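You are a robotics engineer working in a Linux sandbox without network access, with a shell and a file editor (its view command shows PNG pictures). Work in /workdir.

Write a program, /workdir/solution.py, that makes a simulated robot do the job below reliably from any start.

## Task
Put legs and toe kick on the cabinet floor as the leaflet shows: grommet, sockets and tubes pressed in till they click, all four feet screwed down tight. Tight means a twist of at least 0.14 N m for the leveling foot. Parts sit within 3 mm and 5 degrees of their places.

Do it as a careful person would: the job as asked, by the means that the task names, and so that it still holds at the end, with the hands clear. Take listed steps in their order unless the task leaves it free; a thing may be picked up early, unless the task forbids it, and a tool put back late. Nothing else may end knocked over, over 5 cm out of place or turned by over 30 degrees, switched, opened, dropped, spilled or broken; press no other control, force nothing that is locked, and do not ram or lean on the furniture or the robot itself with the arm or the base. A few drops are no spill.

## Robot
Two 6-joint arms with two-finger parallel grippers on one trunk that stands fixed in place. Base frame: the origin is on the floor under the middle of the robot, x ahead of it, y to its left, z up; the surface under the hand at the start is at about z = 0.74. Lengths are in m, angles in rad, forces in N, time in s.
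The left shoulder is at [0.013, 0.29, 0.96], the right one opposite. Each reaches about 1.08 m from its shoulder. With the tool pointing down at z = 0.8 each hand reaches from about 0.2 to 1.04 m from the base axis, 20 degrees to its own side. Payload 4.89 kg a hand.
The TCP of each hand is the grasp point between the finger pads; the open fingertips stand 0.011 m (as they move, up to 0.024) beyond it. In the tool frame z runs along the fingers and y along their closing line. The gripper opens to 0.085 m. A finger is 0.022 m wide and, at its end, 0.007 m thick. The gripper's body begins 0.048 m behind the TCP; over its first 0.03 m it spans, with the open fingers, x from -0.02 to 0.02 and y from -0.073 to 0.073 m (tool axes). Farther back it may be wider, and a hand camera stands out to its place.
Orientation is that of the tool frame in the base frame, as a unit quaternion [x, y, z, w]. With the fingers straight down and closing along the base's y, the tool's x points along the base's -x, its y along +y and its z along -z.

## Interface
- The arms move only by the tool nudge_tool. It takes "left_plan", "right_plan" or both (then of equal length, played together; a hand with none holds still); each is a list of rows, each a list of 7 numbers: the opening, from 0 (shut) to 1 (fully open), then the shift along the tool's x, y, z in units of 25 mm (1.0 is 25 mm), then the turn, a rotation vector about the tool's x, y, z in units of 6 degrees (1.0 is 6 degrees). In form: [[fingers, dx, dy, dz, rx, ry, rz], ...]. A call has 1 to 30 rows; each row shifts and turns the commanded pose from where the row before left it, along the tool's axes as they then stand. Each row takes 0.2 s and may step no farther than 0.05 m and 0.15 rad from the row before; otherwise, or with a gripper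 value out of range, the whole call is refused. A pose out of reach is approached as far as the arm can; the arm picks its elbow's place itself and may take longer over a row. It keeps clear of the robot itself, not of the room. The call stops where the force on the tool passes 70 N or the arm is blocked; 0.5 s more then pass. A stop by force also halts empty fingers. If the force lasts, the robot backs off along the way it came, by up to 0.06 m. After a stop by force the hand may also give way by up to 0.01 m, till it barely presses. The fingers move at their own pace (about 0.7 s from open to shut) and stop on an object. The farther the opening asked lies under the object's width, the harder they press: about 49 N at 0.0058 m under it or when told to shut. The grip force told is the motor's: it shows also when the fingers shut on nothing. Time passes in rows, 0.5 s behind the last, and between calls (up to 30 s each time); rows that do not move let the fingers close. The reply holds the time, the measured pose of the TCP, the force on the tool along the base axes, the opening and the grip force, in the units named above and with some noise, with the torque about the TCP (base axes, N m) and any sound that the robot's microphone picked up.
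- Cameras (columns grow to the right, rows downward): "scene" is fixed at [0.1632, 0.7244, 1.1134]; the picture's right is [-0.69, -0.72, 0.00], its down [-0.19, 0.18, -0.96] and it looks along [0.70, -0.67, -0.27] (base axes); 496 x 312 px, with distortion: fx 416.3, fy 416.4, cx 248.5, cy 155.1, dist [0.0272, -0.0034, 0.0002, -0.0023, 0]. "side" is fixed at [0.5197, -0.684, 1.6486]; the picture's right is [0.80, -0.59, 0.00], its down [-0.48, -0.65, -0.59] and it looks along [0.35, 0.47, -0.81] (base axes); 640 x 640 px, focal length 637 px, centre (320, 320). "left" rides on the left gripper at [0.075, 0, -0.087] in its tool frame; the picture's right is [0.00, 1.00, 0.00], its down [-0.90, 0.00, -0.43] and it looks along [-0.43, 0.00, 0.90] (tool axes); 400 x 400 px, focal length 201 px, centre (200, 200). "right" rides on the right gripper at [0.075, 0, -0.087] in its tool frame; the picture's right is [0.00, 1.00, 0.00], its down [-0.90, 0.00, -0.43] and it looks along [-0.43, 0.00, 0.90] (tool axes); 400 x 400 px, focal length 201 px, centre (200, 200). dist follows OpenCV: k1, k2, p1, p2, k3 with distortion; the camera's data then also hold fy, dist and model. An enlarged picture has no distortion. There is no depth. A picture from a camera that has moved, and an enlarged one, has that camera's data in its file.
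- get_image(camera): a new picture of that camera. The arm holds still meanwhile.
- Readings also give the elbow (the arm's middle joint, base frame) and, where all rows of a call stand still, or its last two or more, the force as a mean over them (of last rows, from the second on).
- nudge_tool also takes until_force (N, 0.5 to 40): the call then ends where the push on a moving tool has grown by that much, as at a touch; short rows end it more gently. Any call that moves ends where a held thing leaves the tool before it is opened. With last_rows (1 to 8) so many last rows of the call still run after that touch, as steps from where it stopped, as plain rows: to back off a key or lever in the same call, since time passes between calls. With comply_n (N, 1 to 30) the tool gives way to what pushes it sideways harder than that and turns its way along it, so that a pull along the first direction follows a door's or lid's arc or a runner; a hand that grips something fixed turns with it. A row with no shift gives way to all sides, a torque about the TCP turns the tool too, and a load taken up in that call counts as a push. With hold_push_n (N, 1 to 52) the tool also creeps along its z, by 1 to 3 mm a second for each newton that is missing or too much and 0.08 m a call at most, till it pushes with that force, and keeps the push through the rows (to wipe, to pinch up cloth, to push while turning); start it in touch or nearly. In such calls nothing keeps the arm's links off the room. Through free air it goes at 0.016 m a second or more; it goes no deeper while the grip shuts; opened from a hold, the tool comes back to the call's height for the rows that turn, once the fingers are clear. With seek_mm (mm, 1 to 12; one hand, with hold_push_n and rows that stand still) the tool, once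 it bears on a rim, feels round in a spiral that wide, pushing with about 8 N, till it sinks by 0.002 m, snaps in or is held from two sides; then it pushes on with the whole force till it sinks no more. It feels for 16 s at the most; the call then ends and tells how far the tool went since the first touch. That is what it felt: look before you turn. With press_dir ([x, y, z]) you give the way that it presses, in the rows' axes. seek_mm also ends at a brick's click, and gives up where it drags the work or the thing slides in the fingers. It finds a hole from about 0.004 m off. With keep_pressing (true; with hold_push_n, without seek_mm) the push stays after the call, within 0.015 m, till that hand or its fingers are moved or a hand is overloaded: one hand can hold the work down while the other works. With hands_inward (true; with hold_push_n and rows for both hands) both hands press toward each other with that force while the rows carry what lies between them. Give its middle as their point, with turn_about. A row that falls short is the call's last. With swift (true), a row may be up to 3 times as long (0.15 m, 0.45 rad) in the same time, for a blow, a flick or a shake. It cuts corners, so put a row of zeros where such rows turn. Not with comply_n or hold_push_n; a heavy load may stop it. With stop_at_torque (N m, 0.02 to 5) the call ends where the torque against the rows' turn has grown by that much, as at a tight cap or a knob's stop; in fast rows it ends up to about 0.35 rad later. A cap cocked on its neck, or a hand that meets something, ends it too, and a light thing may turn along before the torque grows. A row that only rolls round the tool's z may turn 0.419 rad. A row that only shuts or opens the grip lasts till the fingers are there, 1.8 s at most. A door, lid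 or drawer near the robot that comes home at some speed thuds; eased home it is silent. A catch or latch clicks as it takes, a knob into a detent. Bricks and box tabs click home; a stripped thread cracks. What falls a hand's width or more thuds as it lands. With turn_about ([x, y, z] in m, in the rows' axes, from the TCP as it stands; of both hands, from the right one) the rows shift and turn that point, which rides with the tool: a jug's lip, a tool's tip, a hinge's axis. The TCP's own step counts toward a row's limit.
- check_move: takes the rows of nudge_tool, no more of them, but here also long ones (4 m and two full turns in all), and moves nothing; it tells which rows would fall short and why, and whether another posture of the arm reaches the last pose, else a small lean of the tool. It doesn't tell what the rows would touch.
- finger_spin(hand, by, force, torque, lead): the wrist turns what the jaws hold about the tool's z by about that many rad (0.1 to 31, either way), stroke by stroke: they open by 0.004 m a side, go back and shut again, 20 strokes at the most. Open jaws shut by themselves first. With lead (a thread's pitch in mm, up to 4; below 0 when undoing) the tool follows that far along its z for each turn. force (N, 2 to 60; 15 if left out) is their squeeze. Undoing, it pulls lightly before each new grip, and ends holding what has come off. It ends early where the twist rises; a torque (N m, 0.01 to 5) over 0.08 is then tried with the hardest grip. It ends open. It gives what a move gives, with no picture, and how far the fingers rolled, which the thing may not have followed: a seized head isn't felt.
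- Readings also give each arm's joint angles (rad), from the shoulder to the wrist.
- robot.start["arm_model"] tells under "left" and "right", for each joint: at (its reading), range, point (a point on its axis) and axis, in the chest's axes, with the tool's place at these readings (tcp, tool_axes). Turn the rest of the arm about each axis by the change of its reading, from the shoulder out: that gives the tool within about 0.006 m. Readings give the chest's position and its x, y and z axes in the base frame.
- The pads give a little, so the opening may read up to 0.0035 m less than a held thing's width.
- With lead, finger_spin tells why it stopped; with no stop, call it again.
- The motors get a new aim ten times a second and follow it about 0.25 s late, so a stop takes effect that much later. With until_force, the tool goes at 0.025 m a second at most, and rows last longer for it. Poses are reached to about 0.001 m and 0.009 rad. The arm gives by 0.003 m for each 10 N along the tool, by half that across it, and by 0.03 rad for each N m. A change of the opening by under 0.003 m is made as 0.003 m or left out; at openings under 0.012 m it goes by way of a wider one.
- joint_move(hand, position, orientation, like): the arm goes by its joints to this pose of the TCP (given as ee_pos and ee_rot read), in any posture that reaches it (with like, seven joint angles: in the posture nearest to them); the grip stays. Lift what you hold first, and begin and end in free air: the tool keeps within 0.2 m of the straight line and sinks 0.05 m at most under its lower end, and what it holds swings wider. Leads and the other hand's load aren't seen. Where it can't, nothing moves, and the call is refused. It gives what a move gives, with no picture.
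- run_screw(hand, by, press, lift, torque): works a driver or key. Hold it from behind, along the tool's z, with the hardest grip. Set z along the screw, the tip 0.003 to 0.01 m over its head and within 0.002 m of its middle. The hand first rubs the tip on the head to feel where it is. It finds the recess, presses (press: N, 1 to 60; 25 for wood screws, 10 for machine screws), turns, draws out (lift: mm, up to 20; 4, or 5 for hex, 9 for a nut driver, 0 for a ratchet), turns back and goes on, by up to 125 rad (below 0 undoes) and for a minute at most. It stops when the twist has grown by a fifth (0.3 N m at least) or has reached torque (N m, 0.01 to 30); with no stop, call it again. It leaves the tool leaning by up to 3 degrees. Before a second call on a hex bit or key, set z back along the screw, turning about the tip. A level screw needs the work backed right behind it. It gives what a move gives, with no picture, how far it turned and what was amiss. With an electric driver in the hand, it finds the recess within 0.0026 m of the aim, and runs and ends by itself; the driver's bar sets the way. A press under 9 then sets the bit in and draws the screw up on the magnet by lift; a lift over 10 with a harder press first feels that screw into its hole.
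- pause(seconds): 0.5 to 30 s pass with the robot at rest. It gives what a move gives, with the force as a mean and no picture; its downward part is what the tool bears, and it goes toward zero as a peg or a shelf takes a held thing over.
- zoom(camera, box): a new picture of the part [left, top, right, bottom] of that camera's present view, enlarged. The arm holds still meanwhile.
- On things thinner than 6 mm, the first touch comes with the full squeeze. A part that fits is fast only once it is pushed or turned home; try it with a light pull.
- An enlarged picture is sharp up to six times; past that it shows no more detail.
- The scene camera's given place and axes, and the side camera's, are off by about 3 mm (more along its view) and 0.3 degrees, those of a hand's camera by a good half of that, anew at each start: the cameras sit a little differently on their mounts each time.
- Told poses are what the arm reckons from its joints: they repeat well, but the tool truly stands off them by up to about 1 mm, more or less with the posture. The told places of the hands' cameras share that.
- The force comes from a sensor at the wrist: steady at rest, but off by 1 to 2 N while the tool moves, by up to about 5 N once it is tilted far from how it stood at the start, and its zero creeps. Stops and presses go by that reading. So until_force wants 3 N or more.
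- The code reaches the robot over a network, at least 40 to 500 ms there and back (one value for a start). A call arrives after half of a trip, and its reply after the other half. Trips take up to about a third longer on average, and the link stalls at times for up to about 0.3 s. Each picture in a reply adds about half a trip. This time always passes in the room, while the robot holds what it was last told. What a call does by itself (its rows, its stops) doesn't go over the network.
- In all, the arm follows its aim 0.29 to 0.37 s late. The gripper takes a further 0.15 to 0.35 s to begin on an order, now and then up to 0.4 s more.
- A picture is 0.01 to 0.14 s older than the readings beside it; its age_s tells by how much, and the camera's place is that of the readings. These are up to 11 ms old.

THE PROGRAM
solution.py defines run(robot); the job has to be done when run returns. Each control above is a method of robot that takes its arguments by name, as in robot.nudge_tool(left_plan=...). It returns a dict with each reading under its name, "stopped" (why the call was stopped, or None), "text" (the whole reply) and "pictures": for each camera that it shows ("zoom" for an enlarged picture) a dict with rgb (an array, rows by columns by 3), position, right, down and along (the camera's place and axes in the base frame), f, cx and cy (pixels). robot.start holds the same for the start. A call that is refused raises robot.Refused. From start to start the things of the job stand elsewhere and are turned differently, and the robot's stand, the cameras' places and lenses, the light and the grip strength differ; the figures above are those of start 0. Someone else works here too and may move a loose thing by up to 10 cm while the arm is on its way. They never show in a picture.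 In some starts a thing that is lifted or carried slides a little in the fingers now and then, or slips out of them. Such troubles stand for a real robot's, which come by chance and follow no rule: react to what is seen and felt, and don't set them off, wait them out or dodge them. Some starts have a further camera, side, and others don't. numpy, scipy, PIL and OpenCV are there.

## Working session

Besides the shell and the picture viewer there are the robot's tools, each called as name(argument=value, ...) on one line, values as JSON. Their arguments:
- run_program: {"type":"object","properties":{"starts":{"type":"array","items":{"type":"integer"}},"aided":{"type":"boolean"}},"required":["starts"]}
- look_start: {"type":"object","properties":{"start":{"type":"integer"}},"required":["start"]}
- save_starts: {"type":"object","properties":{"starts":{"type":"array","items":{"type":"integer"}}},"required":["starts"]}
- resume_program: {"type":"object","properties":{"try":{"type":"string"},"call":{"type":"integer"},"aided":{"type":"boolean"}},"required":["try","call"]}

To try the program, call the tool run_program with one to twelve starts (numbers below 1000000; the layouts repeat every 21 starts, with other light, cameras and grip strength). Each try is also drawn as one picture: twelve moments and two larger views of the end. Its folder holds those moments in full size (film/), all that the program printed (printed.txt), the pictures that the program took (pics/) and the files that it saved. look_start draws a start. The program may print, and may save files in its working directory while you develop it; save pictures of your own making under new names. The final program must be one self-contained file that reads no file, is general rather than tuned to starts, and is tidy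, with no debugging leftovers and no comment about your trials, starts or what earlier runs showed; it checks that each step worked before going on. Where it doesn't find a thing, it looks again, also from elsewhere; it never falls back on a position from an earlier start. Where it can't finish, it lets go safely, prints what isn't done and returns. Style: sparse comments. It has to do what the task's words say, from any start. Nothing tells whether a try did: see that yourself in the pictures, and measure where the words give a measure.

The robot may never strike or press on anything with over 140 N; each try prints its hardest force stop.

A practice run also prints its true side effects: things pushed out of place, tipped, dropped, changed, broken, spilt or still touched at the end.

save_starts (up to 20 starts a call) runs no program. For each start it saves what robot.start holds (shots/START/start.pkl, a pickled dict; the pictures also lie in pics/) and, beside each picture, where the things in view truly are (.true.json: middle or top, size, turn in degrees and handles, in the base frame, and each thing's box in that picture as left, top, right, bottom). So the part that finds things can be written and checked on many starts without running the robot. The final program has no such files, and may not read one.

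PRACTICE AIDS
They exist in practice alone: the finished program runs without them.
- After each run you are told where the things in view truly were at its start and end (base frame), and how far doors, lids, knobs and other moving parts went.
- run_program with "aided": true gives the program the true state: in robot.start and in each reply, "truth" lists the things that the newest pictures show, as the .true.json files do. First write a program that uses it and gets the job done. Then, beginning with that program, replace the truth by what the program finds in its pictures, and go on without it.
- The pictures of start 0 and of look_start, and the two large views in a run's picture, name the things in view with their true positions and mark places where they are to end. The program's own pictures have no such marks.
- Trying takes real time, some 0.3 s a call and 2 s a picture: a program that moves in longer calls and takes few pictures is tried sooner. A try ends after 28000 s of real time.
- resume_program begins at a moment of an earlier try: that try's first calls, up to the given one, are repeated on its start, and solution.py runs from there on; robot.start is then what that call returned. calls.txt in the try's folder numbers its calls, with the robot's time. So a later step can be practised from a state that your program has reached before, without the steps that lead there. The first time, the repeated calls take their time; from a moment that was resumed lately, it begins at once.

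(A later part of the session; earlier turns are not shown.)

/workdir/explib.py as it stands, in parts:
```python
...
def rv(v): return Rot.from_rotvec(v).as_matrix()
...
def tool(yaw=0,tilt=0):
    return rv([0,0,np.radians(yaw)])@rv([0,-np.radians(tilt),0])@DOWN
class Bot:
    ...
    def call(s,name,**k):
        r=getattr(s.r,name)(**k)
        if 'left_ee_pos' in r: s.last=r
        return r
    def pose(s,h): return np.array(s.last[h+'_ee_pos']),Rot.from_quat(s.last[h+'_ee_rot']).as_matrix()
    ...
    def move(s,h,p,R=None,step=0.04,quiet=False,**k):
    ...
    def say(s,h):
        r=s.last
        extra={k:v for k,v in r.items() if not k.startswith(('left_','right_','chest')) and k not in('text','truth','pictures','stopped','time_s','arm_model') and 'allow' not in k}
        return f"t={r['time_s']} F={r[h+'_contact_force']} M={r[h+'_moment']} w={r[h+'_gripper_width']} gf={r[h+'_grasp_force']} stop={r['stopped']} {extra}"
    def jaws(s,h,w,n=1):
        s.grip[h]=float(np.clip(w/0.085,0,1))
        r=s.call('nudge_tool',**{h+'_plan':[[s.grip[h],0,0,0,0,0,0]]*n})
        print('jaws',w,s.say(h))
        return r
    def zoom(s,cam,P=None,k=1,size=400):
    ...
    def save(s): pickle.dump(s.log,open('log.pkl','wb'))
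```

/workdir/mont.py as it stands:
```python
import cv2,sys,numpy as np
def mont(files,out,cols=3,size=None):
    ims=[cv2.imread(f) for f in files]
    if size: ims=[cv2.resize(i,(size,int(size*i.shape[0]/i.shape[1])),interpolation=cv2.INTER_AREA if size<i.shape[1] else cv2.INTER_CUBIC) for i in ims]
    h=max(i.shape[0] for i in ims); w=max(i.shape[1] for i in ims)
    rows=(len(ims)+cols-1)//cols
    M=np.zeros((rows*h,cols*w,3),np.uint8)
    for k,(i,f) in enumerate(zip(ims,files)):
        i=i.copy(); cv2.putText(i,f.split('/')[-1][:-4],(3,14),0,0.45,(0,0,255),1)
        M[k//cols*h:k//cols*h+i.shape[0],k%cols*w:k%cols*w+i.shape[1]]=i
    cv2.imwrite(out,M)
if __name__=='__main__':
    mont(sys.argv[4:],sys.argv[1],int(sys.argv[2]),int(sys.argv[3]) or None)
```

run_program(starts=[0], aided=true)

```text
start 0: the program ran to its end; ended at 52 s after 40 calls; force stops 0; side effects: none; picture: runs/004_start0/film.png
truly, at the start (base frame, m): toe kick board middle [0.805, 0.221, 0.785], turned 0.0 degrees; pipe grommet middle [0.695, -0.471, 0.751], turned 176.0 degrees; leg socket middle [0.644, -0.297, 0.759], turned -22.0 degrees; leg socket middle [1.062, -0.386, 0.759], turned 106.0 degrees; leg socket middle [0.802, -0.317, 0.759], turned 146.0 degrees; leg socket middle [0.811, -0.46, 0.759], turned 140.0 degrees; leg tube middle [1.019, -0.507, 0.755], turned 105.0 degrees; leg tube middle [0.717, -0.356, 0.755], turned -83.0 degrees; leg tube middle [0.911, -0.456, 0.755], turned -147.0 degrees; leg tube middle [0.912, -0.318, 0.755], turned 87.0 degrees; leveling foot middle [0.875, 0.453, 0.758], turned -41.0 degrees; leveling foot middle [0.652, 0.103, 0.758], turned -12.0 degrees; leveling foot middle [0.846, 0.313, 0.758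], turned 47.0 degrees; leveling foot middle [0.746, 0.402, 0.758], turned -103.0 degrees; slotted rest middle [0.805, 0.195, 0.754], turned 0.0 degrees; cabinet floor panel middle [0.825, -0.05, 0.749], turned -90.0 degrees
truly, at the end (base frame, m): toe kick board middle [0.805, 0.221, 0.785], turned 0.0 degrees; pipe grommet middle [0.695, -0.471, 0.751], turned 176.0 degrees; leg socket middle [0.644, -0.297, 0.759], turned -22.0 degrees; leg socket middle [1.062, -0.386, 0.759], turned 106.0 degrees; leg socket middle [0.801, -0.317, 0.759], turned 144.0 degrees; leg socket middle [0.811, -0.46, 0.759], turned 140.0 degrees; leg tube middle [1.019, -0.507, 0.755], turned 105.0 degrees; leg tube middle [0.717, -0.356, 0.755], turned -83.0 degrees; leg tube middle [0.911, -0.456, 0.755], turned -147.0 degrees; leg tube middle [0.912, -0.318, 0.755], turned 87.0 degrees; leveling foot middle [0.875, 0.453, 0.758], turned -41.0 degrees; leveling foot middle [0.652, 0.103, 0.758], turned -12.0 degrees; leveling foot middle [0.846, 0.313, 0.758], turned 47.0 degrees; leveling foot middle [0.746, 0.402, 0.758], turned -103.0 degrees; slotted rest middle [0.805, 0.195, 0.754], turned 0.0 degrees; cabinet floor panel middle [0.825, -0.05, 0.749], turned -90.0 degrees
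stop=None {}
move right [ 0.76  -0.165  0.82 ] err mm [ 0.5 -0.3  0.8] deg [ 0.23 -0.11  0.  ] t=14.1 F=[0.4, -0.2, 0.0] M=[0.03, 0.08, 0.0] w=0.0853 gf=0.0 stop=None {}
move right [ 0.802 -0.317  0.9  ] err mm [0.2 0.7 0. ] deg [-0.23  0.    0.  ] t=16.6 F=[-0.3, -0.6, -0.5] M=[0.08, -0.01, -0.01] w=0.0853 gf=0.1 stop=None {}
move right [ 0.802 -0.317  0.83 ] err mm [0.4 0.1 0.1] deg [-0.11  0.23  0.  ] t=18.0 F=[0.3, -0.3, 0.2] M=[0.05, 0.07, 0.02] w=0.0853 gf=0.0 stop=None {}
move right [ 0.802 -0.317  0.778] err mm [ 0.2 -0.2  0.5] deg [ 0.23 -0.11  0.  ] t=19.4 F=[-0.1, -0.4, 0.5] M=[0.06, 0.0, 0.01] w=0.0853 gf=0.0 stop=None {}
jaws 0.0 t=21.9 F=[-0.8, -0.2, 3.0] M=[0.0, 0.1, -0.01] w=0.04 gf=48.1 stop=None {}
move right [ 0.802 -0.317  0.9  ] err mm [-0.1  0.2 -1.3] deg [-0.11  0.11  0.  ] t=23.7 F=[0.2, -0.2, -0.3] M=[0.02, 0.05, -0.01] w=0.04 gf=48.0 stop=None {}
move right [ 0.6  -0.12  1.  ] err mm [-1.3 -0.1 -0.6] deg [-0.11  0.    0.  ] t=26.3 F=[0.3, -0.5, -1.0] M=[0.1, 0.04, 0.0] w=0.04 gf=48.2 stop=None {}
move left [0.6 0.2 1. ] err mm [ 0.5 -0.5  0.1] deg [ 0.04 -0.19  0.31] t=30.0 F=[-0.8, -0.5, 4.4] M=[0.64, 0.11, 0.11] w=0.0853 gf=0.1 stop=None {}
move left [0.6  0.   1.03] err mm [-1.7  0.4 -0.4] deg [-0.03  0.26 -0.35] t=32.2 F=[-0.4, -0.6, 4.4] M=[0.65, 0.14, 0.06] w=0.0853 gf=0.0 stop=None {}
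move left [0.6  0.35 1.  ] err mm [ 0.1 -0.4  0.6] deg [ 0.   -0.34  0.34] t=36.2 F=[-0.4, -0.3, 0.3] M=[0.04, -0.04, 0.0] w=0.0853 gf=0.0 stop=None {}
move right [ 0.802 -0.317  0.9  ] err mm [1.4 0.  1.2] deg [-0.11  0.    0.  ] t=38.6 F=[0.5, 0.0, -0.1] M=[-0.01, 0.08, 0.0] w=0.04 gf=47.5 stop=None {}
move right [ 0.802  -0.317   0.7785] err mm [-0.1  0.5  0.4] deg [-0.11  0.    0.  ] t=40.3 F=[-0.1, -0.3, 2.0] M=[0.04, 0.1, 0.01] w=0.04 gf=47.8 stop=None {}
jaws 0.085 t=42.1 F=[0.7, -0.8, 0.2] M=[0.1, 0.12, 0.0] w=0.0853 gf=0.0 stop=None {}
move right [ 0.802 -0.317  0.9  ] err mm [-0.2 -1.  -0.4] deg [ 0.   -0.23  0.11] t=43.7 F=[0.6, -0.3, -0.7] M=[0.04, 0.1, 0.0] w=0.0853 gf=0.1 stop=None {}
move left [0.8  0.25 1.  ] err mm [ 0.  -0.2 -0.5] deg [0.34 0.34 0.11] t=45.7 F=[0.0, -0.1, -0.5] M=[-0.02, 0.02, -0.02] w=0.0853 gf=0.1 stop=None {}
move left [0.76 0.25 0.88] err mm [ 0.2 -0.7  0.1] deg [-0.11 -0.23  0.11] t=47.5 F=[0.2, -0.2, 0.3] M=[0.01, 0.07, 0.02] w=0.0853 gf=0.1 stop=None {}
move left [0.8  0.45 0.9 ] err mm [ 0.6  0.4 -0.8] deg [-0.59 -0.01 -0.33] t=51.2 F=[-0.1, 0.0, 2.8] M=[0.22, 0.08, 0.01] w=0.0853 gf=0.0 stop=None {}
```

```bash
cd /workdir; P=runs/004_start0/pics; ls $P | grep png | wc -l; python3 mont.py view/a.png 4 0 $P/*_zoom.png; ls runs/004_start0
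```

```text
22
calls.txt
film
film.png
log.pkl
pics
printed.txt
solution.py
```

View /workdir/view/a.png

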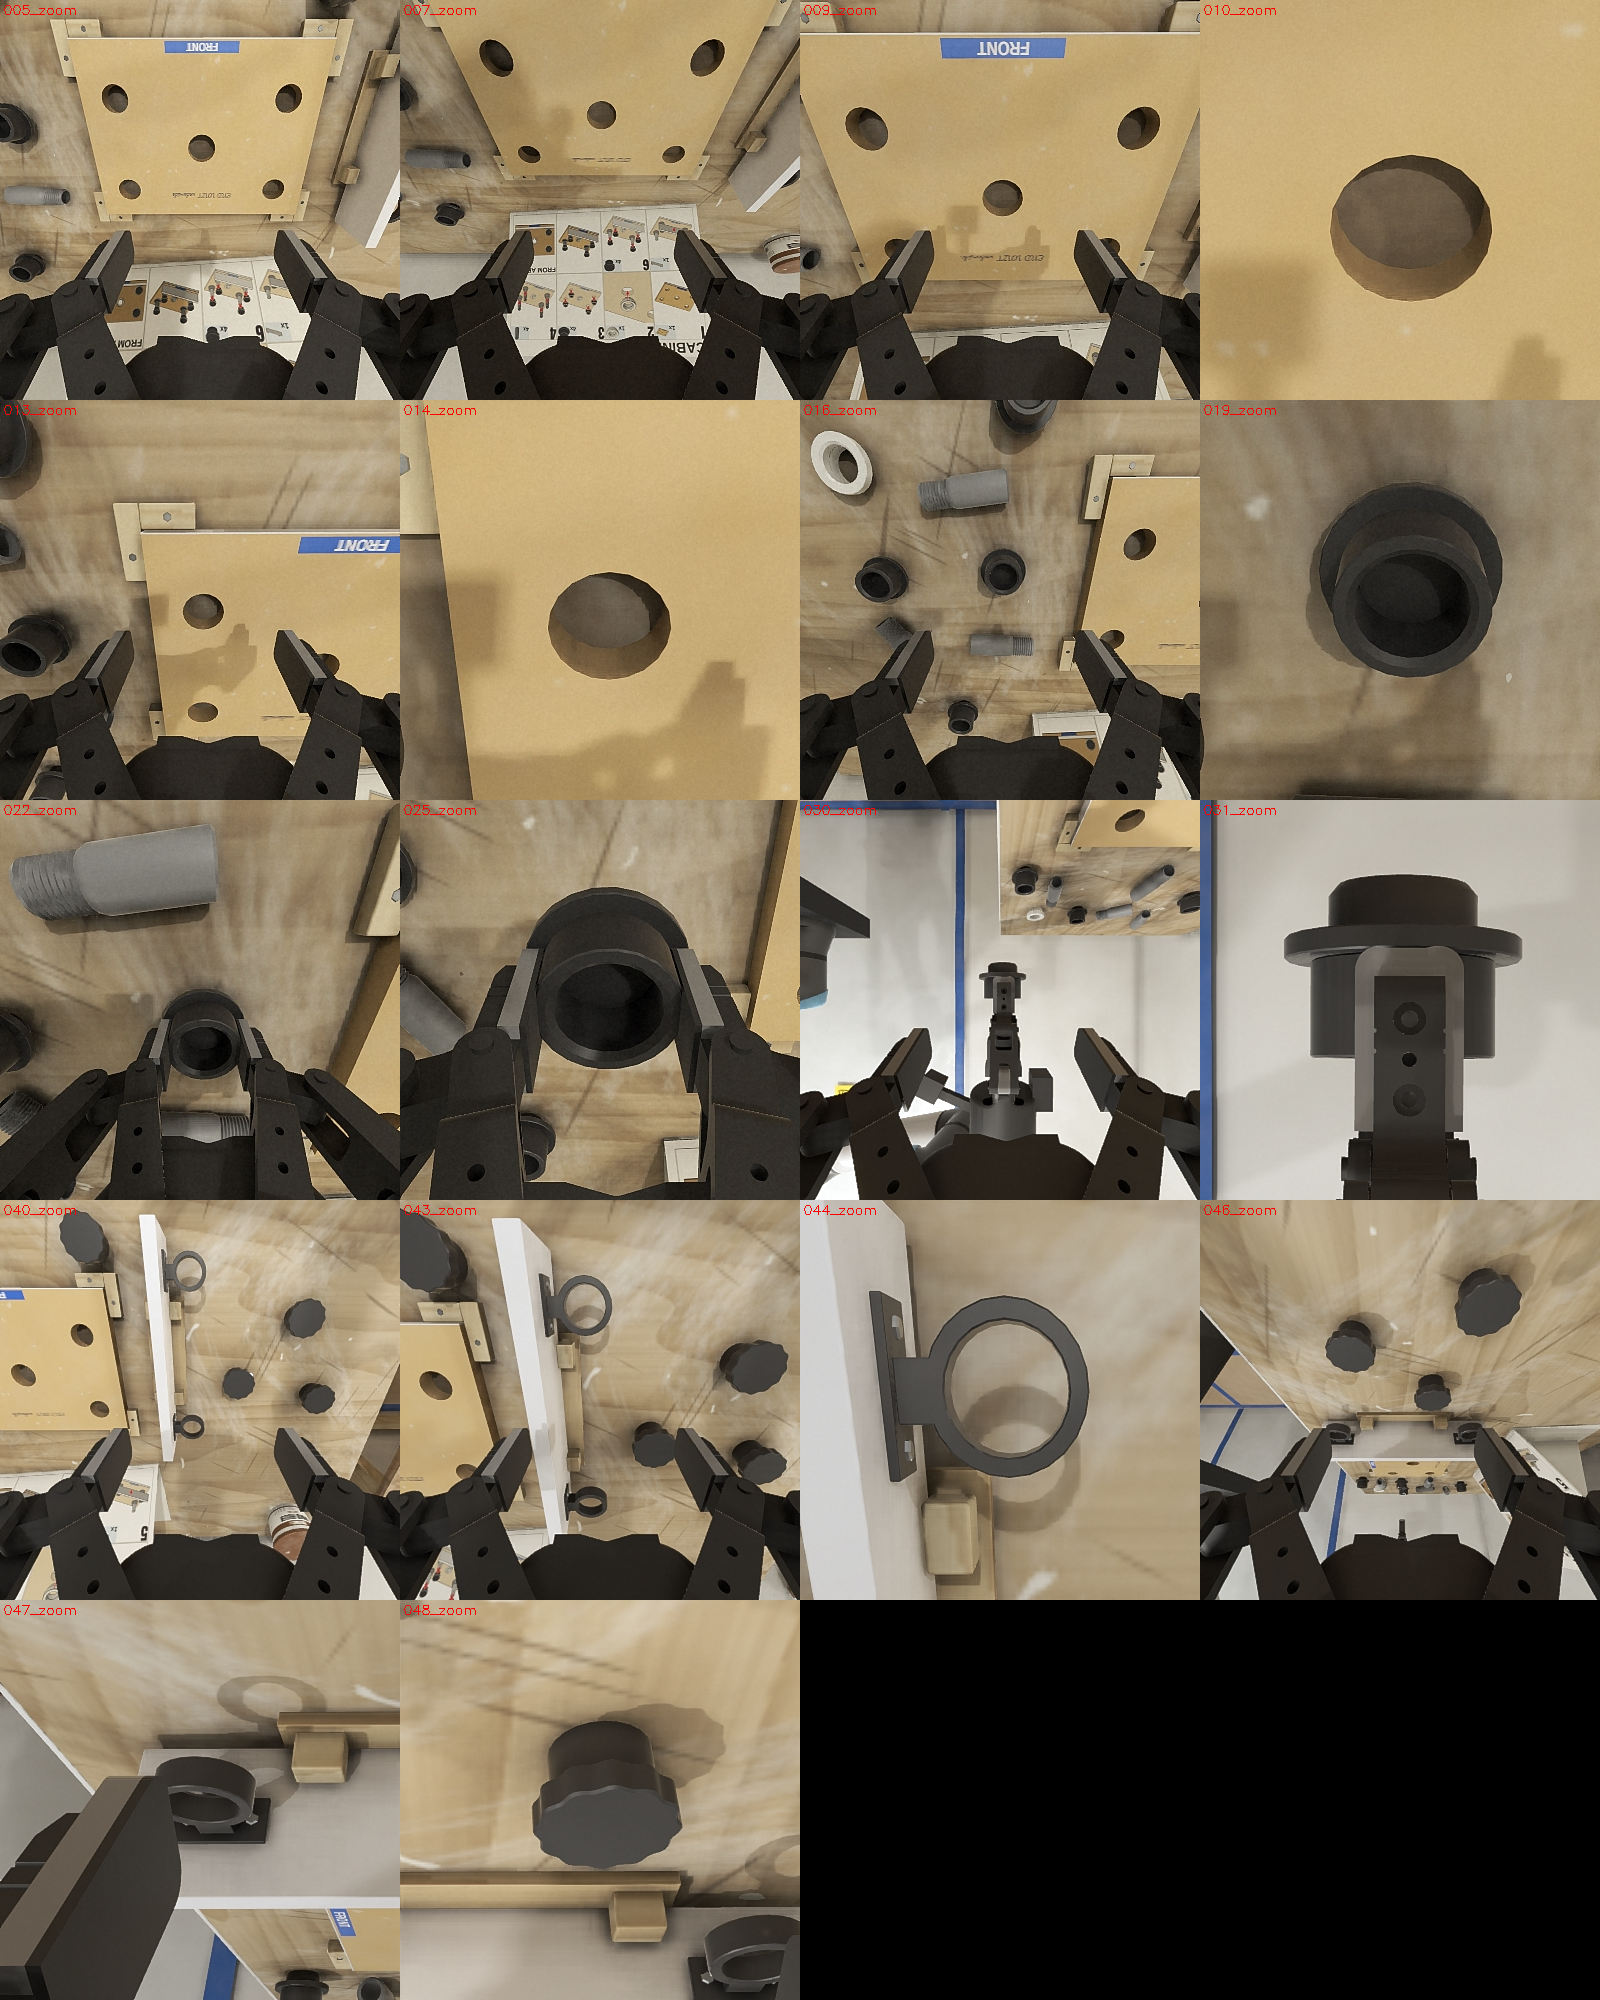

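```bash
cd /workdir; cat > vt.py <<'EOF'
import numpy as np, cv2, pickle, json
np.set_printoptions(precision=4,suppress=True,linewidth=160)
def loadpic(f):
    c=json.load(open(f[:-4]+'.json')); c={k:(np.array(v) if isinstance(v,list) else v) for k,v in c.items()}; c['rgb']=cv2.imread(f)[:,:,::-1].copy(); return c
def proj(c,P):
    d=np.asarray(P)-c['position']; z=d@c['along']
    return np.stack([c['cx']+c['f']*(d@c['right'])/z-0.5,c['cy']+c['f']*(d@c['down'])/z-0.5],-1)
def back(c,uv,z):
    uv=np.asarray(uv,float)+0.5; d=c['along']+(uv[...,:1]-c['cx'])/c['f']*c['right']+(uv[...,1:]-c['cy'])/c['f']*c['down']
    return c['position']+d*((z-c['position'][2])/d[...,2:])
def ortho(c,x0,x1,y0,y1,z,res):
    X,Y=np.meshgrid(np.arange(x0,x1,res),np.arange(y0,y1,res),indexing='ij')
    uv=proj(c,np.stack([X,Y,X*0+z],-1)).astype(np.float32)
    return cv2.remap(c['rgb'],uv[...,0],uv[...,1],cv2.INTER_CUBIC)
def circ(P):
    A=np.c_[2*P[:,:2],np.ones(len(P))]; s=np.linalg.lstsq(A,(P[:,:2]**2).sum(1),rcond=None)[0]
    return s[:2],np.sqrt(s[2]+s[0]**2+s[1]**2)
EOF
python3 -c "
from vt import *
P='runs/004_start0/pics/'
for n in ['005','007','009','010','013','014']:
    c=loadpic(P+n+'_zoom.png'); 
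    big=cv2.resize(c['rgb'],None,fx=4,fy=4,interpolation=cv2.INTER_CUBIC)
    g=big[:,:,0]
    m=(g<185).astype(np.uint8)
    cs,_=cv2.findContours(m,cv2.RETR_LIST,cv2.CHAIN_APPROX_NONE)
    for k in cs:
        if len(k)<100: continue
        Q=back(c,(k[:,0]+0.5)/4-0.5,0.758); cc,r=circ(Q); e=np.std(np.linalg.norm(Q[:,:2]-cc,axis=1))
        if e<0.0008 and 0.012<r<0.025: print(n,cc,cc-[0.825,-0.05],round(r*2000,2),round(e*1000,2))
c=loadpic(P+'031_zoom.png'); print({k:v for k,v in c.items() if k!='rgb'})
L=pickle.load(open('runs/004_start0/log.pkl','rb'))
print(L[11]['read'])
cv2.imwrite('view/a.png',np.hstack([cv2.resize(cv2.imread(P+n+'_zoom.png'),None,fx=2,fy=2,interpolation=cv2.INTER_CUBIC) for n in ['031','019']]))
"
```

```text
005 [ 0.8987 -0.1634] [ 0.0737 -0.1134] 34.77 0.26
005 [0.8979 0.0669] [0.0729 0.1169] 34.78 0.24
005 [ 0.8333 -0.0484] [0.0083 0.0016] 39.77 0.2
005 [0.7678 0.0668] [-0.0572  0.1168] 34.84 0.19
005 [ 0.7684 -0.164 ] [-0.0566 -0.114 ] 34.96 0.18
007 [0.8974 0.0667] [0.0724 0.1167] 35.37 0.29
007 [ 0.833  -0.0483] [0.008  0.0017] 40.12 0.22
007 [0.7678 0.0667] [-0.0572  0.1167] 35.13 0.18
009 [ 0.8342 -0.0482] [0.0092 0.0018] 40.23 0.18
009 [ 0.7692 -0.1642] [-0.0558 -0.1142] 35.46 0.16
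009 [0.7686 0.0674] [-0.0564  0.1174] 35.22 0.15
010 [ 0.8343 -0.0481] [0.0093 0.0019] 40.01 0.09
013 [ 0.899  -0.1627] [ 0.074  -0.1127] 34.83 0.24
013 [ 0.7692 -0.163 ] [-0.0558 -0.113 ] 35.18 0.15
014 [ 0.7691 -0.163 ] [-0.0559 -0.113 ] 35.03 0.09
{'position': array([0.5986, 0.1108, 0.9989]), 'right': array([ 1.    , -0.0054, -0.0045]), 'down': array([0.0045, 0.0007, 1.    ]), 'along': array([-0.0054, -1.    ,  0.0007]), 'f': 1004.1, 'cx': 190.0, 'cy': 265.0, 'age_s': 0.034}
{'stopped': None, 'time_s': 32.2, 'left_ee_pos': [0.5983, 0.0004, 1.0296], 'left_ee_rot': [0.599, 0.597, -0.38, 0.375], 'left_contact_force': [-0.4, -0.6, 4.4], 'left_moment': [0.65, 0.14, 0.06], 'left_gripper_width': 0.0853, 'left_grasp_force': 0.0, 'left_joint angles': [0.122, 0.379, 0.0, 1.866, 2.478, 0.459, -1.306], 'left_elbow': [0.215, 0.394, 1.3548], 'right_ee_pos': [0.5991, -0.1204, 0.9994], 'right_ee_rot': [0.0, 1.0, -0.001, 0.0], 'right_contact_force': [0.2, -0.9, -0.4], 'right_moment': [0.15, 0.02, 0.0], 'right_gripper_width': 0.04, 'right_grasp_force': 47.4, 'right_joint angles': [0.288, 0.311, 0.0, 1.578, 1.888, 1.573, 0.288], 'right_elbow': [0.1829, -0.3759, 1.365], "left joints allow a turn about the tool's z of": [1.745, -4.363], 'chest position': [0.0, 0.0001, 0.9601], 'chest axes': [[1.0, -0.0001, 0.0], [0.0001, 1.0, -0.0001], [0.0, 0.0001, 1.0]], 'truth': [{'name': 'toe kick board', 'centre': [0.805, 0.221, 0.785], 'size': [0.32, 0.068, 0.075], 'yaw': 0.0, 'tilt': 0, 'foot_top_z': [0.748, 0.823]}, {'name': 'pipe grommet', 'centre': [0.695, -0.471, 0.751], 'size': [0.05, 0.05, 0.022], 'yaw': 176.0, 'tilt': 0, 'foot_top_z': [0.74, 0.762]}, {'name': 'leg socket', 'centre': [0.644, -0.297, 0.759], 'size': [0.054, 0.054, 0.039], 'yaw': -22.0, 'tilt': 0, 'foot_top_z': [0.74, 0.779]},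 {'name': 'leg socket', 'centre': [1.062, -0.386, 0.759], 'size': [0.054, 0.054, 0.039], 'yaw': 106.0, 'tilt': 0, 'foot_top_z': [0.74, 0.779]}, {'name': 'leg socket', 'centre': [0.598, -0.121, 0.98], 'size': [0.054, 0.054, 0.039], 'yaw': 144.0, 'tilt': 0, 'foot_top_z': [0.96, 0.999]}, {'name': 'leg socket', 'centre': [0.811, -0.46, 0.759], 'size': [0.054, 0.054, 0.039], 'yaw': 140.0, 'tilt': 0, 'foot_top_z': [0.74, 0.779]}, {'name': 'leg tube', 'centre': [1.019, -0.507, 0.755], 'size': [0.03, 0.03, 0.088], 'yaw': 105.0, 'tilt': 90, 'foot_top_z': [0.74, 0.77]}, {'name': 'leg tube', 'centre': [0.717, -0.356, 0.755], 'size': [0.03, 0.03, 0.088], 'yaw': -83.0, 'tilt': 90, 'foot_top_z': [0.74, 0.77]}, {'name': 'leg tube', 'centre': [0.911, -0.456, 0.755], 'size': [0.03, 0.03, 0.088], 'yaw': -147.0, 'tilt': 90, 'foot_top_z': [0.74, 0.77]}, {'name': 'leg tube', 'centre': [0.912, -0.318, 0.755], 'size': [0.03, 0.03, 0.088], 'yaw': 87.0, 'tilt': 90, 'foot_top_z': [0.74, 0.77]}, {'name': 'leveling foot', 'centre': [0.875, 0.453, 0.758], 'size': [0.054, 0.054, 0.036], 'yaw': -41.0, 'tilt': 0, 'foot_top_z': [0.74, 0.776]}, {'name': 'leveling foot', 'centre': [0.652, 0.103, 0.758], 'size': [0.054, 0.054, 0.036], 'yaw': -12.0, 'tilt': 0, 'foot_top_z': [0.74, 0.776]}, {'name': 'leveling foot', 'centre': [0.846, 0.313, 0.758], 'size': [0.054, 0.054, 0.036], 'yaw': 47.0, 'tilt': 0, 'foot_top_z': [0.74, 0.776]}, {'name': 'leveling foot', 'centre': [0.746, 0.402, 0.758], 'size': [0.054, 0.054, 0.036], 'yaw': -103.0, 'tilt': 0, 'foot_top_z': [0.74, 0.776]}, {'name': 'cabinet floor panel', 'centre': [0.825, -0.05, 0.749], 'size': [0.32, 0.239, 0.018], 'yaw': -90.0, 'tilt': 0, 'foot_top_z': [0.74, 0.758]}, {'name': 'slotted rest', 'centre': [0.805, 0.195, 0.754], 'size': [0.18, 0.06, 0.028],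 'yaw': 0.0, 'tilt': 0, 'foot_top_z': [0.74, 0.768]}]}
```

View /workdir/view/a.png

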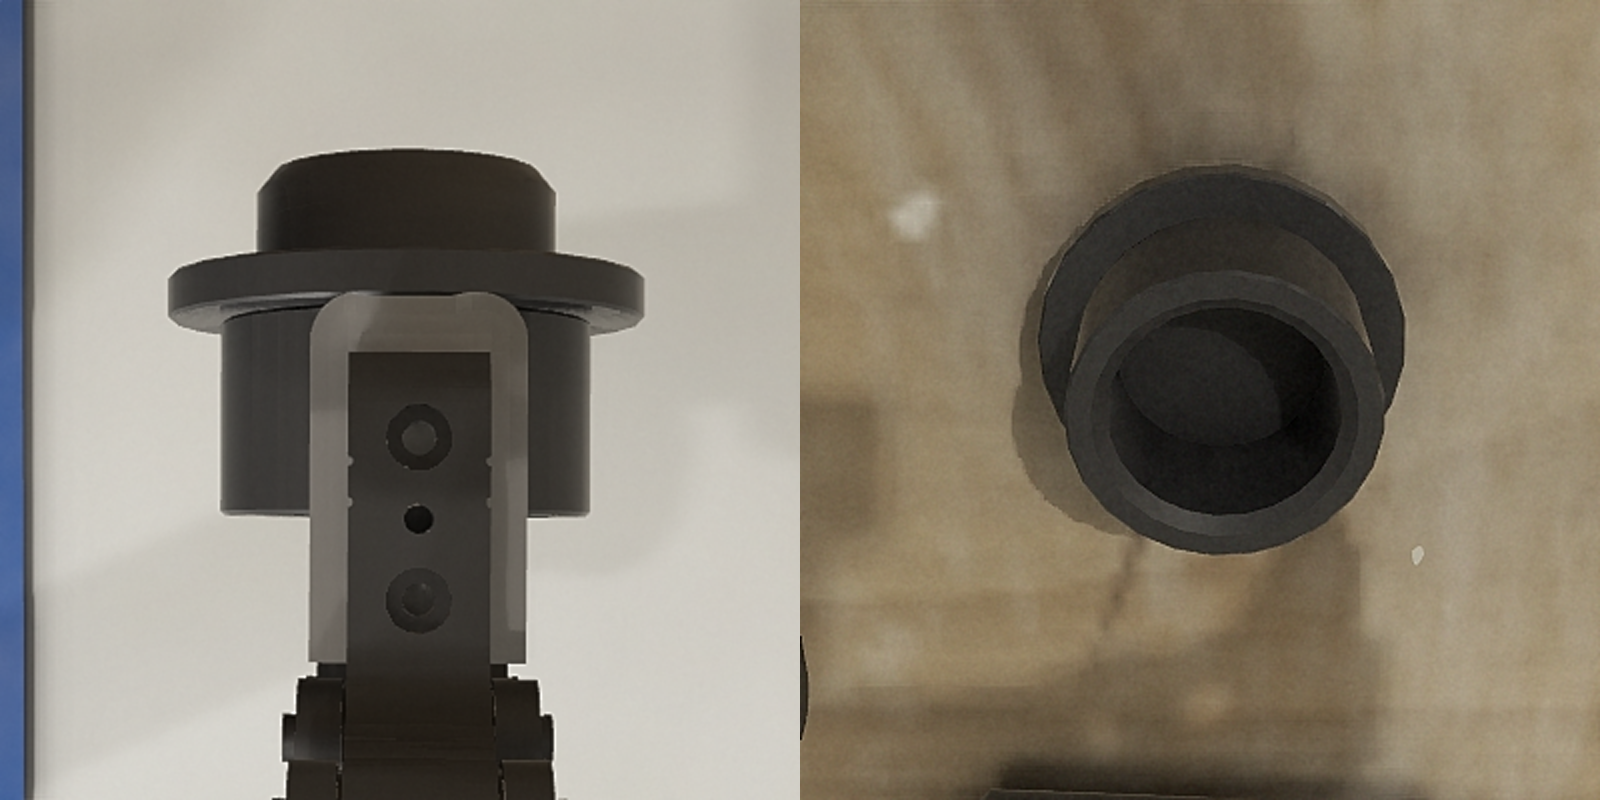

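```bash
cd /workdir; cat > exp2.py <<'EOF'
def tr(b,name,p):
    r=b.call('pause',seconds=0.5)
    T=[t for t in r['truth'] if t['name']==name]
    t=min(T,key=lambda t:np.linalg.norm(np.array(t['centre'])-p)); print('  TRUE',t)
def creep(b,h,dz,n,R=None):
    for i in range(n):
        p,R0=b.pose(h)
        r=b.call('nudge_tool',**{h+'_plan':[[b.grip[h],*(R0.T@[0,0,-dz/0.025]).tolist(),0,0,0]]})
        print('   ',b.pose(h)[0],b.say(h))
        if r[h+'_contact_force'][2]>55: break
def run(robot):
    b=Bot(robot)
    b.move('left',[0.6,0.35,1.0],tool(0))
    b.move('right',[0.695,-0.471,0.86],tool(0))
    b.move('right',[0.695,-0.471,0.7765],tool(0)); b.jaws('right',0.0)
    b.move('right',[0.695,-0.471,0.86],tool(0)); b.zoom('right',[0.695,-0.471,0.845],2)
    b.move('right',[0.6,-0.12,1.02],tool(0))
    b.move('left',[0.6,0.0,1.03],tool(-90,64.5)); b.zoom('left',[0.6,-0.12,1.0],5)
    b.move('left',[0.6,0.2,1.15],tool(-90,64.5)); b.zoom('left',[0.6,-0.12,1.16],2)
    b.move('right',[0.6,-0.12,1.02],tool(90)); b.zoom('left',[0.6,-0.12,1.16],2)
    b.move('left',[0.6,0.35,1.0],tool(0))
    H=np.array([0.8325,-0.05,0.])
    b.move('right',H+[0,0,0.83],tool(0)); b.move('right',H+[0,0,0.797],tool(0)); b.move('right',H+[0,0,0.797],tool(0));b.move('right',H+[0,0,0.797],tool(0))
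    b.zoom('right',H+[0,0,0.77],2)
    b.move('right',H+[0,0,0.77],tool(0),step=0.003,until_force=4); tr(b,'pipe grommet',H)
    creep(b,'right',0.002,12); tr(b,'pipe grommet',H)
    b.jaws('right',0.085); b.move('right',H+[0,0,0.86],tool(0)); b.zoom('right',H+[0,0,0.77],3); tr(b,'pipe grommet',H)
    b.move('right',[0.802,-0.317,0.86],tool(0));b.move('right',[0.802,-0.317,0.781],tool(0)); b.jaws('right',0.0); b.move('right',[0.802,-0.317,0.86],tool(0))
    H=np.array([0.7675,0.065,0.])
    b.move('right',H+[0,0,0.86],tool(0)); b.move('right',H+[0,0,0.803],tool(0)); b.move('right',H+[0,0,0.803],tool(0)); b.zoom('right',H+[0,0,0.77],2)
    b.move('right',H+[0,0,0.77],tool(0),step=0.003,until_force=4); tr(b,'leg socket',H)
    r=b.call('nudge_tool',right_plan=[[0,0,0,0,0,0,0]]*10,hold_push_n=50); print(b.pose('right')[0],b.say('right')); print(r['text'][-400:])
    tr(b,'leg socket',H)
    b.jaws('right',0.085); b.move('right',H+[0,0,0.88],tool(0)); b.zoom('right',H+[0,0,0.77],3); tr(b,'leg socket',H)
    # tube, thread toward yaw -83
    T=np.array([0.717,-0.356,0.755]); R=tool(97,-45+90)@rv([0,0,np.pi]); R=tool(-83,-45)
    z=R[:,2]; b.move('right',T+[0,0,0.15],tool(-83)); b.zoom('right',T,2);b.jaws('right',0.06); b.move('right',T-z*0.1,R); b.zoom('right',T,2)
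    G=T-z*0.016
    b.move('right',G,R); b.jaws('right',0); b.move('right',G+[0,0,0.12],R); b.zoom('right',T+[0,0,0.12],1)
    R2=tool(-150,-45)
    b.move('right',[0.6,-0.2,1.0],tool(-120,-45)); b.move('right',[0.6,-0.12,1.0],R2); 
    b.move('left',[0.6,0.03,1.02],tool(-90,64.5)); b.zoom('left',[0.6,-0.12,0.985],3)
    b.move('left',[0.6,0.35,1.0],tool(0)); tr(b,'leg tube',[0.6,-0.12,1.0])
    b.save()
EOF
cat explib.py exp2.py > solution.py
```

```text
(no output)
```

run_program(starts=[0], aided=true)

```text
start 0: the program ran to its end; ended at 105 s after 69 calls; force stops 0; side effects: cl leg2 is still touched; picture: runs/005_start0/film.png
truly, at the start (base frame, m): toe kick board middle [0.805, 0.221, 0.785], turned 0.0 degrees; pipe grommet middle [0.695, -0.471, 0.751], turned 176.0 degrees; leg socket middle [0.644, -0.297, 0.759], turned -22.0 degrees; leg socket middle [1.062, -0.386, 0.759], turned 106.0 degrees; leg socket middle [0.802, -0.317, 0.759], turned 146.0 degrees; leg socket middle [0.811, -0.46, 0.759], turned 140.0 degrees; leg tube middle [1.019, -0.507, 0.755], turned 105.0 degrees; leg tube middle [0.717, -0.356, 0.755], turned -83.0 degrees; leg tube middle [0.911, -0.456, 0.755], turned -147.0 degrees; leg tube middle [0.912, -0.318, 0.755], turned 87.0 degrees; leveling foot middle [0.875, 0.453, 0.758], turned -41.0 degrees; leveling foot middle [0.652, 0.103, 0.758], turned -12.0 degrees; leveling foot middle [0.846, 0.313, 0.758], turned 47.0 degrees; leveling foot middle [0.746, 0.402, 0.758], turned -103.0 degrees; slotted rest middle [0.805, 0.195, 0.754], turned 0.0 degrees; cabinet floor panel middle [0.825, -0.05, 0.749], turned -90.0 degrees
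truly, at the end (base frame, m): toe kick board middle [0.805, 0.221, 0.785], turned 0.0 degrees; pipe grommet middle [0.834, -0.05, 0.757], turned 176.0 degrees; leg socket middle [0.644, -0.297, 0.759], turned -22.0 degrees; leg socket middle [1.062, -0.386, 0.759], turned 106.0 degrees; leg socket middle [0.769, 0.065, 0.766], turned 145.0 degrees; leg socket middle [0.811, -0.46, 0.759], turned 140.0 degrees; leg tube middle [1.019, -0.507, 0.755], turned 105.0 degrees; leg tube middle [0.61, -0.115, 0.989], turned 121.0 degrees; leg tube middle [0.911, -0.456, 0.755], turned -147.0 degrees; leg tube middle [0.912, -0.318, 0.755], turned 87.0 degrees; leveling foot middle [0.875, 0.453, 0.758], turned -41.0 degrees; leveling foot middle [0.652, 0.103, 0.758], turned -12.0 degrees; leveling foot middle [0.846, 0.313, 0.758], turned 47.0 degrees; leveling foot middle [0.746, 0.402, 0.758], turned -103.0 degrees; cabinet floor panel middle [0.824, -0.05, 0.749], turned -90.0 degrees; slotted rest middle [0.805, 0.195, 0.754], turned 0.0 degrees
7.34]
right_moment: [0.01, 0.38, 0.13]
right_gripper_width: 0.04
right_grasp_force: 48.4
right_joint angles: [0.445, 1.098, 0.0, 0.806, 1.906, 1.574, 0.44]
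right_elbow: [0.3981, -0.2509, 1.1541]
right joints allow a turn about the tool's z of: [2.618, -3.491]
chest position: [-0.0015, -0.0001, 0.9602]
chest axes: [[1.0, 0.0, 0.0015], [0.0, 1.0, 0.0003], [-0.0015, -0.0003, 1.0]]
heard: snap
  TRUE {'name': 'leg socket', 'centre': [0.769, 0.065, 0.766], 'size': [0.054, 0.054, 0.039], 'yaw': 145.0, 'tilt': 0, 'foot_top_z': [0.746, 0.785]}
jaws 0.085 t=77.8 F=[0.7, -0.5, -0.1] M=[0.07, 0.12, 0.01] w=0.0853 gf=0.1 stop=None {}
move right [0.7675 0.065  0.88  ] err mm [ -1.1  -0.2 -27.7] deg [-0.34  0.11 -0.23] t=79.2 F=[0.2, -0.1, 0.2] M=[0.0, 0.05, -0.02] w=0.0853 gf=0.0 stop=None {}
  TRUE {'name': 'leg socket', 'centre': [0.769, 0.065, 0.766], 'size': [0.054, 0.054, 0.039], 'yaw': 145.0, 'tilt': 0, 'foot_top_z': [0.746, 0.785]}
move right [ 0.717 -0.356  0.905] err mm [ 1.6 -0.2 -0.3] deg [0.16 0.01 0.13] t=83.6 F=[1.1, -0.5, 0.5] M=[0.05, 0.19, -0.01] w=0.0853 gf=0.0 stop=None {}
jaws 0.06 t=85.4 F=[0.5, 0.0, 0.2] M=[-0.01, 0.11, -0.01] w=0.0605 gf=0.0 stop=None {}
move right [ 0.7256 -0.4262  0.8257] err mm [-0.1 -0.3  0.9] deg [ 0.07 -0.01  0.02] t=87.5 F=[1.4, -1.7, 1.2] M=[0.08, 0.17, 0.13] w=0.0605 gf=0.1 stop=None {}
move right [ 0.7184 -0.3672  0.7663] err mm [ 0.4  0.1 -0.7] deg [-0.04  0.03  0.12] t=89.1 F=[1.0, -1.3, 0.7] M=[0.09, 0.12, 0.1] w=0.0605 gf=0.1 stop=None {}
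jaws 0 t=91.1 F=[1.0, -1.6, 0.6] M=[0.14, 0.11, 0.09] w=0.03 gf=49.1 stop=None {}
move right [ 0.7184 -0.3672  0.8863] err mm [ 0.3  0.  -0.5] deg [-0.04  0.03  0.12] t=92.7 F=[0.9, -1.5, 0.3] M=[0.1, 0.12, 0.07] w=0.03 gf=49.2 stop=None {}
move right [ 0.6 -0.2  1. ] err mm [-0.3  1.2 -0.1] deg [-0.22  0.09 -0.06] t=95.0 F=[1.4, -1.8, 1.0] M=[0.1, 0.24, 0.24] w=0.03 gf=48.6 stop=None {}
move right [ 0.6  -0.12  1.  ] err mm [ 0.   0.1 -0.1] deg [ 0.21 -0.22 -0.09] t=96.6 F=[2.0, -1.9, 1.2] M=[0.14, 0.35, 0.28] w=0.0295 gf=48.6 stop=None {}
move left [0.6  0.03 1.02] err mm [0.3 0.  0.4] deg [-0.18  0.09  0.14] t=100.2 F=[-0.8, -0.2, 4.4] M=[0.63, 0.12, 0.11] w=0.0853 gf=0.1 stop=None {}
move left [0.6  0.35 1.  ] err mm [ 0.2 -0.2  0.8] deg [ 0.   -0.11  0.  ] t=104.0 F=[0.1, 0.2, 0.2] M=[-0.04, 0.03, -0.01] w=0.0853 gf=0.1 stop=None {}
  TRUE {'name': 'leg tube', 'centre': [0.61, -0.115, 0.989], 'size': [0.03, 0.03, 0.088], 'yaw': 121.0, 'tilt': 90, 'foot_top_z': [0.972, 1.006]}
```

```bash
cd /workdir; P=runs/005_start0/pics; python3 mont.py view/a.png 4 0 $P/*_zoom.png; sed -n 8,38p runs/005_start0/printed.txt | cut -c1-220
```

```text
move left [0.6  0.2  1.15] err mm [-0.9  0.1  0.1] deg [ 0.15 -0.39  0.15] t=18.2 F=[-0.5, 0.0, 4.2] M=[0.62, 0.13, 0.1] w=0.0853 gf=0.1 stop=None {}
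move right [ 0.6  -0.12  1.02] err mm [-0.3  0.3  0.3] deg [-0.08 -0.24 -0.16] t=21.6 F=[0.1, -0.3, 0.2] M=[0.06, 0.02, -0.01] w=0.05 gf=48.6 stop=None {}
move left [0.6  0.35 1.  ] err mm [-0.7  0.  -0.5] deg [0.   0.   0.23] t=25.5 F=[0.1, -0.3, 0.4] M=[0.02, 0.02, 0.03] w=0.0853 gf=0.1 stop=None {}
move right [ 0.8325 -0.05    0.83  ] err mm [-0.6  1.1 -0.3] deg [0.23 0.23 0.  ] t=28.9 F=[0.1, -0.4, -0.6] M=[0.05, 0.02, 0.01] w=0.05 gf=48.8 stop=None {}
move right [ 0.8325 -0.05    0.797 ] err mm [0.1 0.2 0.7] deg [-0.11 -0.34  0.  ] t=29.9 F=[-0.5, -0.2, -0.2] M=[0.03, -0.06, 0.01] w=0.05 gf=48.6 stop=None {}
move right [ 0.8325 -0.05    0.797 ] err mm [-0.1  0.  -1. ] deg [0.23 0.11 0.  ] t=30.9 F=[0.2, -0.4, 0.0] M=[0.06, 0.03, 0.01] w=0.05 gf=48.4 stop=None {}
move right [ 0.8325 -0.05    0.797 ] err mm [ 0.1 -0.1  0.4] deg [-0.46  0.11  0.  ] t=31.9 F=[0.2, -0.6, 0.0] M=[0.09, 0.03, 0.01] w=0.05 gf=48.8 stop=None {}
move right [ 0.8325 -0.05    0.77  ] err mm [ 0.4 -0.1 23.3] deg [-0.46  0.    0.  ] t=33.7 F=[0.1, -0.2, -0.2] M=[0.04, -0.01, 0.0] w=0.05 gf=48.5 stop=stopped in row 5 (right hand): the force on the tool changed by as 
  TRUE {'name': 'pipe grommet', 'centre': [0.833, -0.05, 0.767], 'size': [0.05, 0.05, 0.022], 'yaw': 176.0, 'tilt': 0, 'foot_top_z': [0.756, 0.779]}
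    [ 0.8335 -0.0501  0.7925] t=35.9 F=[1.8, -0.5, 2.2] M=[0.09, 0.03, 0.01] w=0.05 gf=48.8 stop=None {}
    [ 0.833  -0.0504  0.7893] t=36.9 F=[2.5, -0.9, 0.5] M=[0.03, 0.02, 0.01] w=0.05 gf=49.2 stop=None {}
    [ 0.833  -0.0498  0.7873] t=37.9 F=[1.0, -0.3, 0.2] M=[0.06, 0.06, 0.01] w=0.05 gf=48.6 stop=None {}
    [ 0.8332 -0.0498  0.7852] t=38.9 F=[0.8, 0.0, -0.3] M=[0.0, 0.05, 0.01] w=0.05 gf=48.2 stop=None {}
    [ 0.8331 -0.0498  0.7842] t=39.9 F=[0.4, -0.1, 2.2] M=[0.0, 0.07, 0.01] w=0.05 gf=48.0 stop=None {}
    [ 0.833  -0.0501  0.7841] t=40.9 F=[1.4, 0.8, 5.9] M=[-0.01, 0.08, 0.02] w=0.05 gf=48.9 stop=None {}
    [ 0.8333 -0.05    0.7841] t=41.9 F=[-0.2, -0.3, 7.9] M=[-0.03, 0.11, 0.02] w=0.05 gf=48.5 stop=None {}
    [ 0.8334 -0.0501  0.784 ] t=42.9 F=[0.1, 0.3, 11.1] M=[-0.01, 0.11, 0.01] w=0.05 gf=48.3 stop=None {}
    [ 0.8334 -0.05    0.784 ] t=44.0 F=[0.6, -0.8, 14.5] M=[0.0, 0.12, 0.02] w=0.05 gf=48.8 stop=None {}
    [ 0.8334 -0.0501  0.7829] t=45.0 F=[-2.2, -0.2, 16.5] M=[-0.06, -0.01, 0.02] w=0.05 gf=48.2 stop=None {'heard': 'snap'}
    [ 0.8335 -0.0501  0.7829] t=46.0 F=[-2.9, -0.5, 20.2] M=[-0.06, 0.13, 0.02] w=0.05 gf=48.6 stop=None {}
    [ 0.8335 -0.0501  0.7829] t=47.0 F=[-4.0, -1.1, 24.0] M=[-0.05, 0.14, 0.02] w=0.05 gf=47.9 stop=None {}
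  TRUE {'name': 'pipe grommet', 'centre': [0.834, -0.05, 0.757], 'size': [0.05, 0.05, 0.022], 'yaw': 176.0, 'tilt': 0, 'foot_top_z': [0.746, 0.768]}
jaws 0.085 t=50.8 F=[0.1, -0.1, 0.5] M=[0.02, 0.03, 0.0] w=0.0853 gf=0.2 stop=None {}
move right [ 0.8325 -0.05    0.86  ] err mm [ -0.4  -0.3 -13.9] deg [0.34 0.   0.  ] t=52.0 F=[0.2, -0.8, -0.4] M=[0.11, 0.05, 0.0] w=0.0853 gf=0.1 stop=None {}
  TRUE {'name': 'pipe grommet', 'centre': [0.834, -0.05, 0.757], 'size': [0.05, 0.05, 0.022], 'yaw': 176.0, 'tilt': 0, 'foot_top_z': [0.746, 0.768]}
move right [ 0.802 -0.317  0.86 ] err mm [ 1.1 -0.4  0.7] deg [0.   0.23 0.  ] t=55.7 F=[0.2, 0.3, 0.0] M=[-0.04, 0.06, 0.0] w=0.0853 gf=0.1 stop=None {}
move right [ 0.802 -0.317  0.781] err mm [-0.2  0.1 -0.1] deg [ 0.   -0.23  0.  ] t=57.8 F=[-0.2, -0.4, 0.0] M=[0.04, -0.01, 0.0] w=0.0853 gf=0.0 stop=None {}
jaws 0.0 t=61.2 F=[0.4, -0.5, 0.7] M=[0.07, 0.07, 0.0] w=0.04 gf=47.7 stop=None {}
move right [ 0.802 -0.317  0.86 ] err mm [-0.2  0.7  0.4] deg [-0.11  0.34  0.  ] t=62.5 F=[-0.3, -0.8, -1.2] M=[0.11, -0.01, -0.01] w=0.04 gf=48.5 stop=None {}
move right [0.7675 0.065  0.86  ] err mm [-0.9 -0.5 -0.2] deg [ 0.11 -0.11  0.  ] t=65.4 F=[-0.1, -1.1, 0.1] M=[0.14, 0.0, -0.01] w=0.04 gf=48.7 stop=None {}
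move right [0.7675 0.065  0.803 ] err mm [ 0.3 -0.4 -0.9] deg [0.11 0.   0.  ] t=66.6 F=[0.5, -0.4, 0.1] M=[0.06, 0.08, 0.01] w=0.04 gf=47.8 stop=None {}
```

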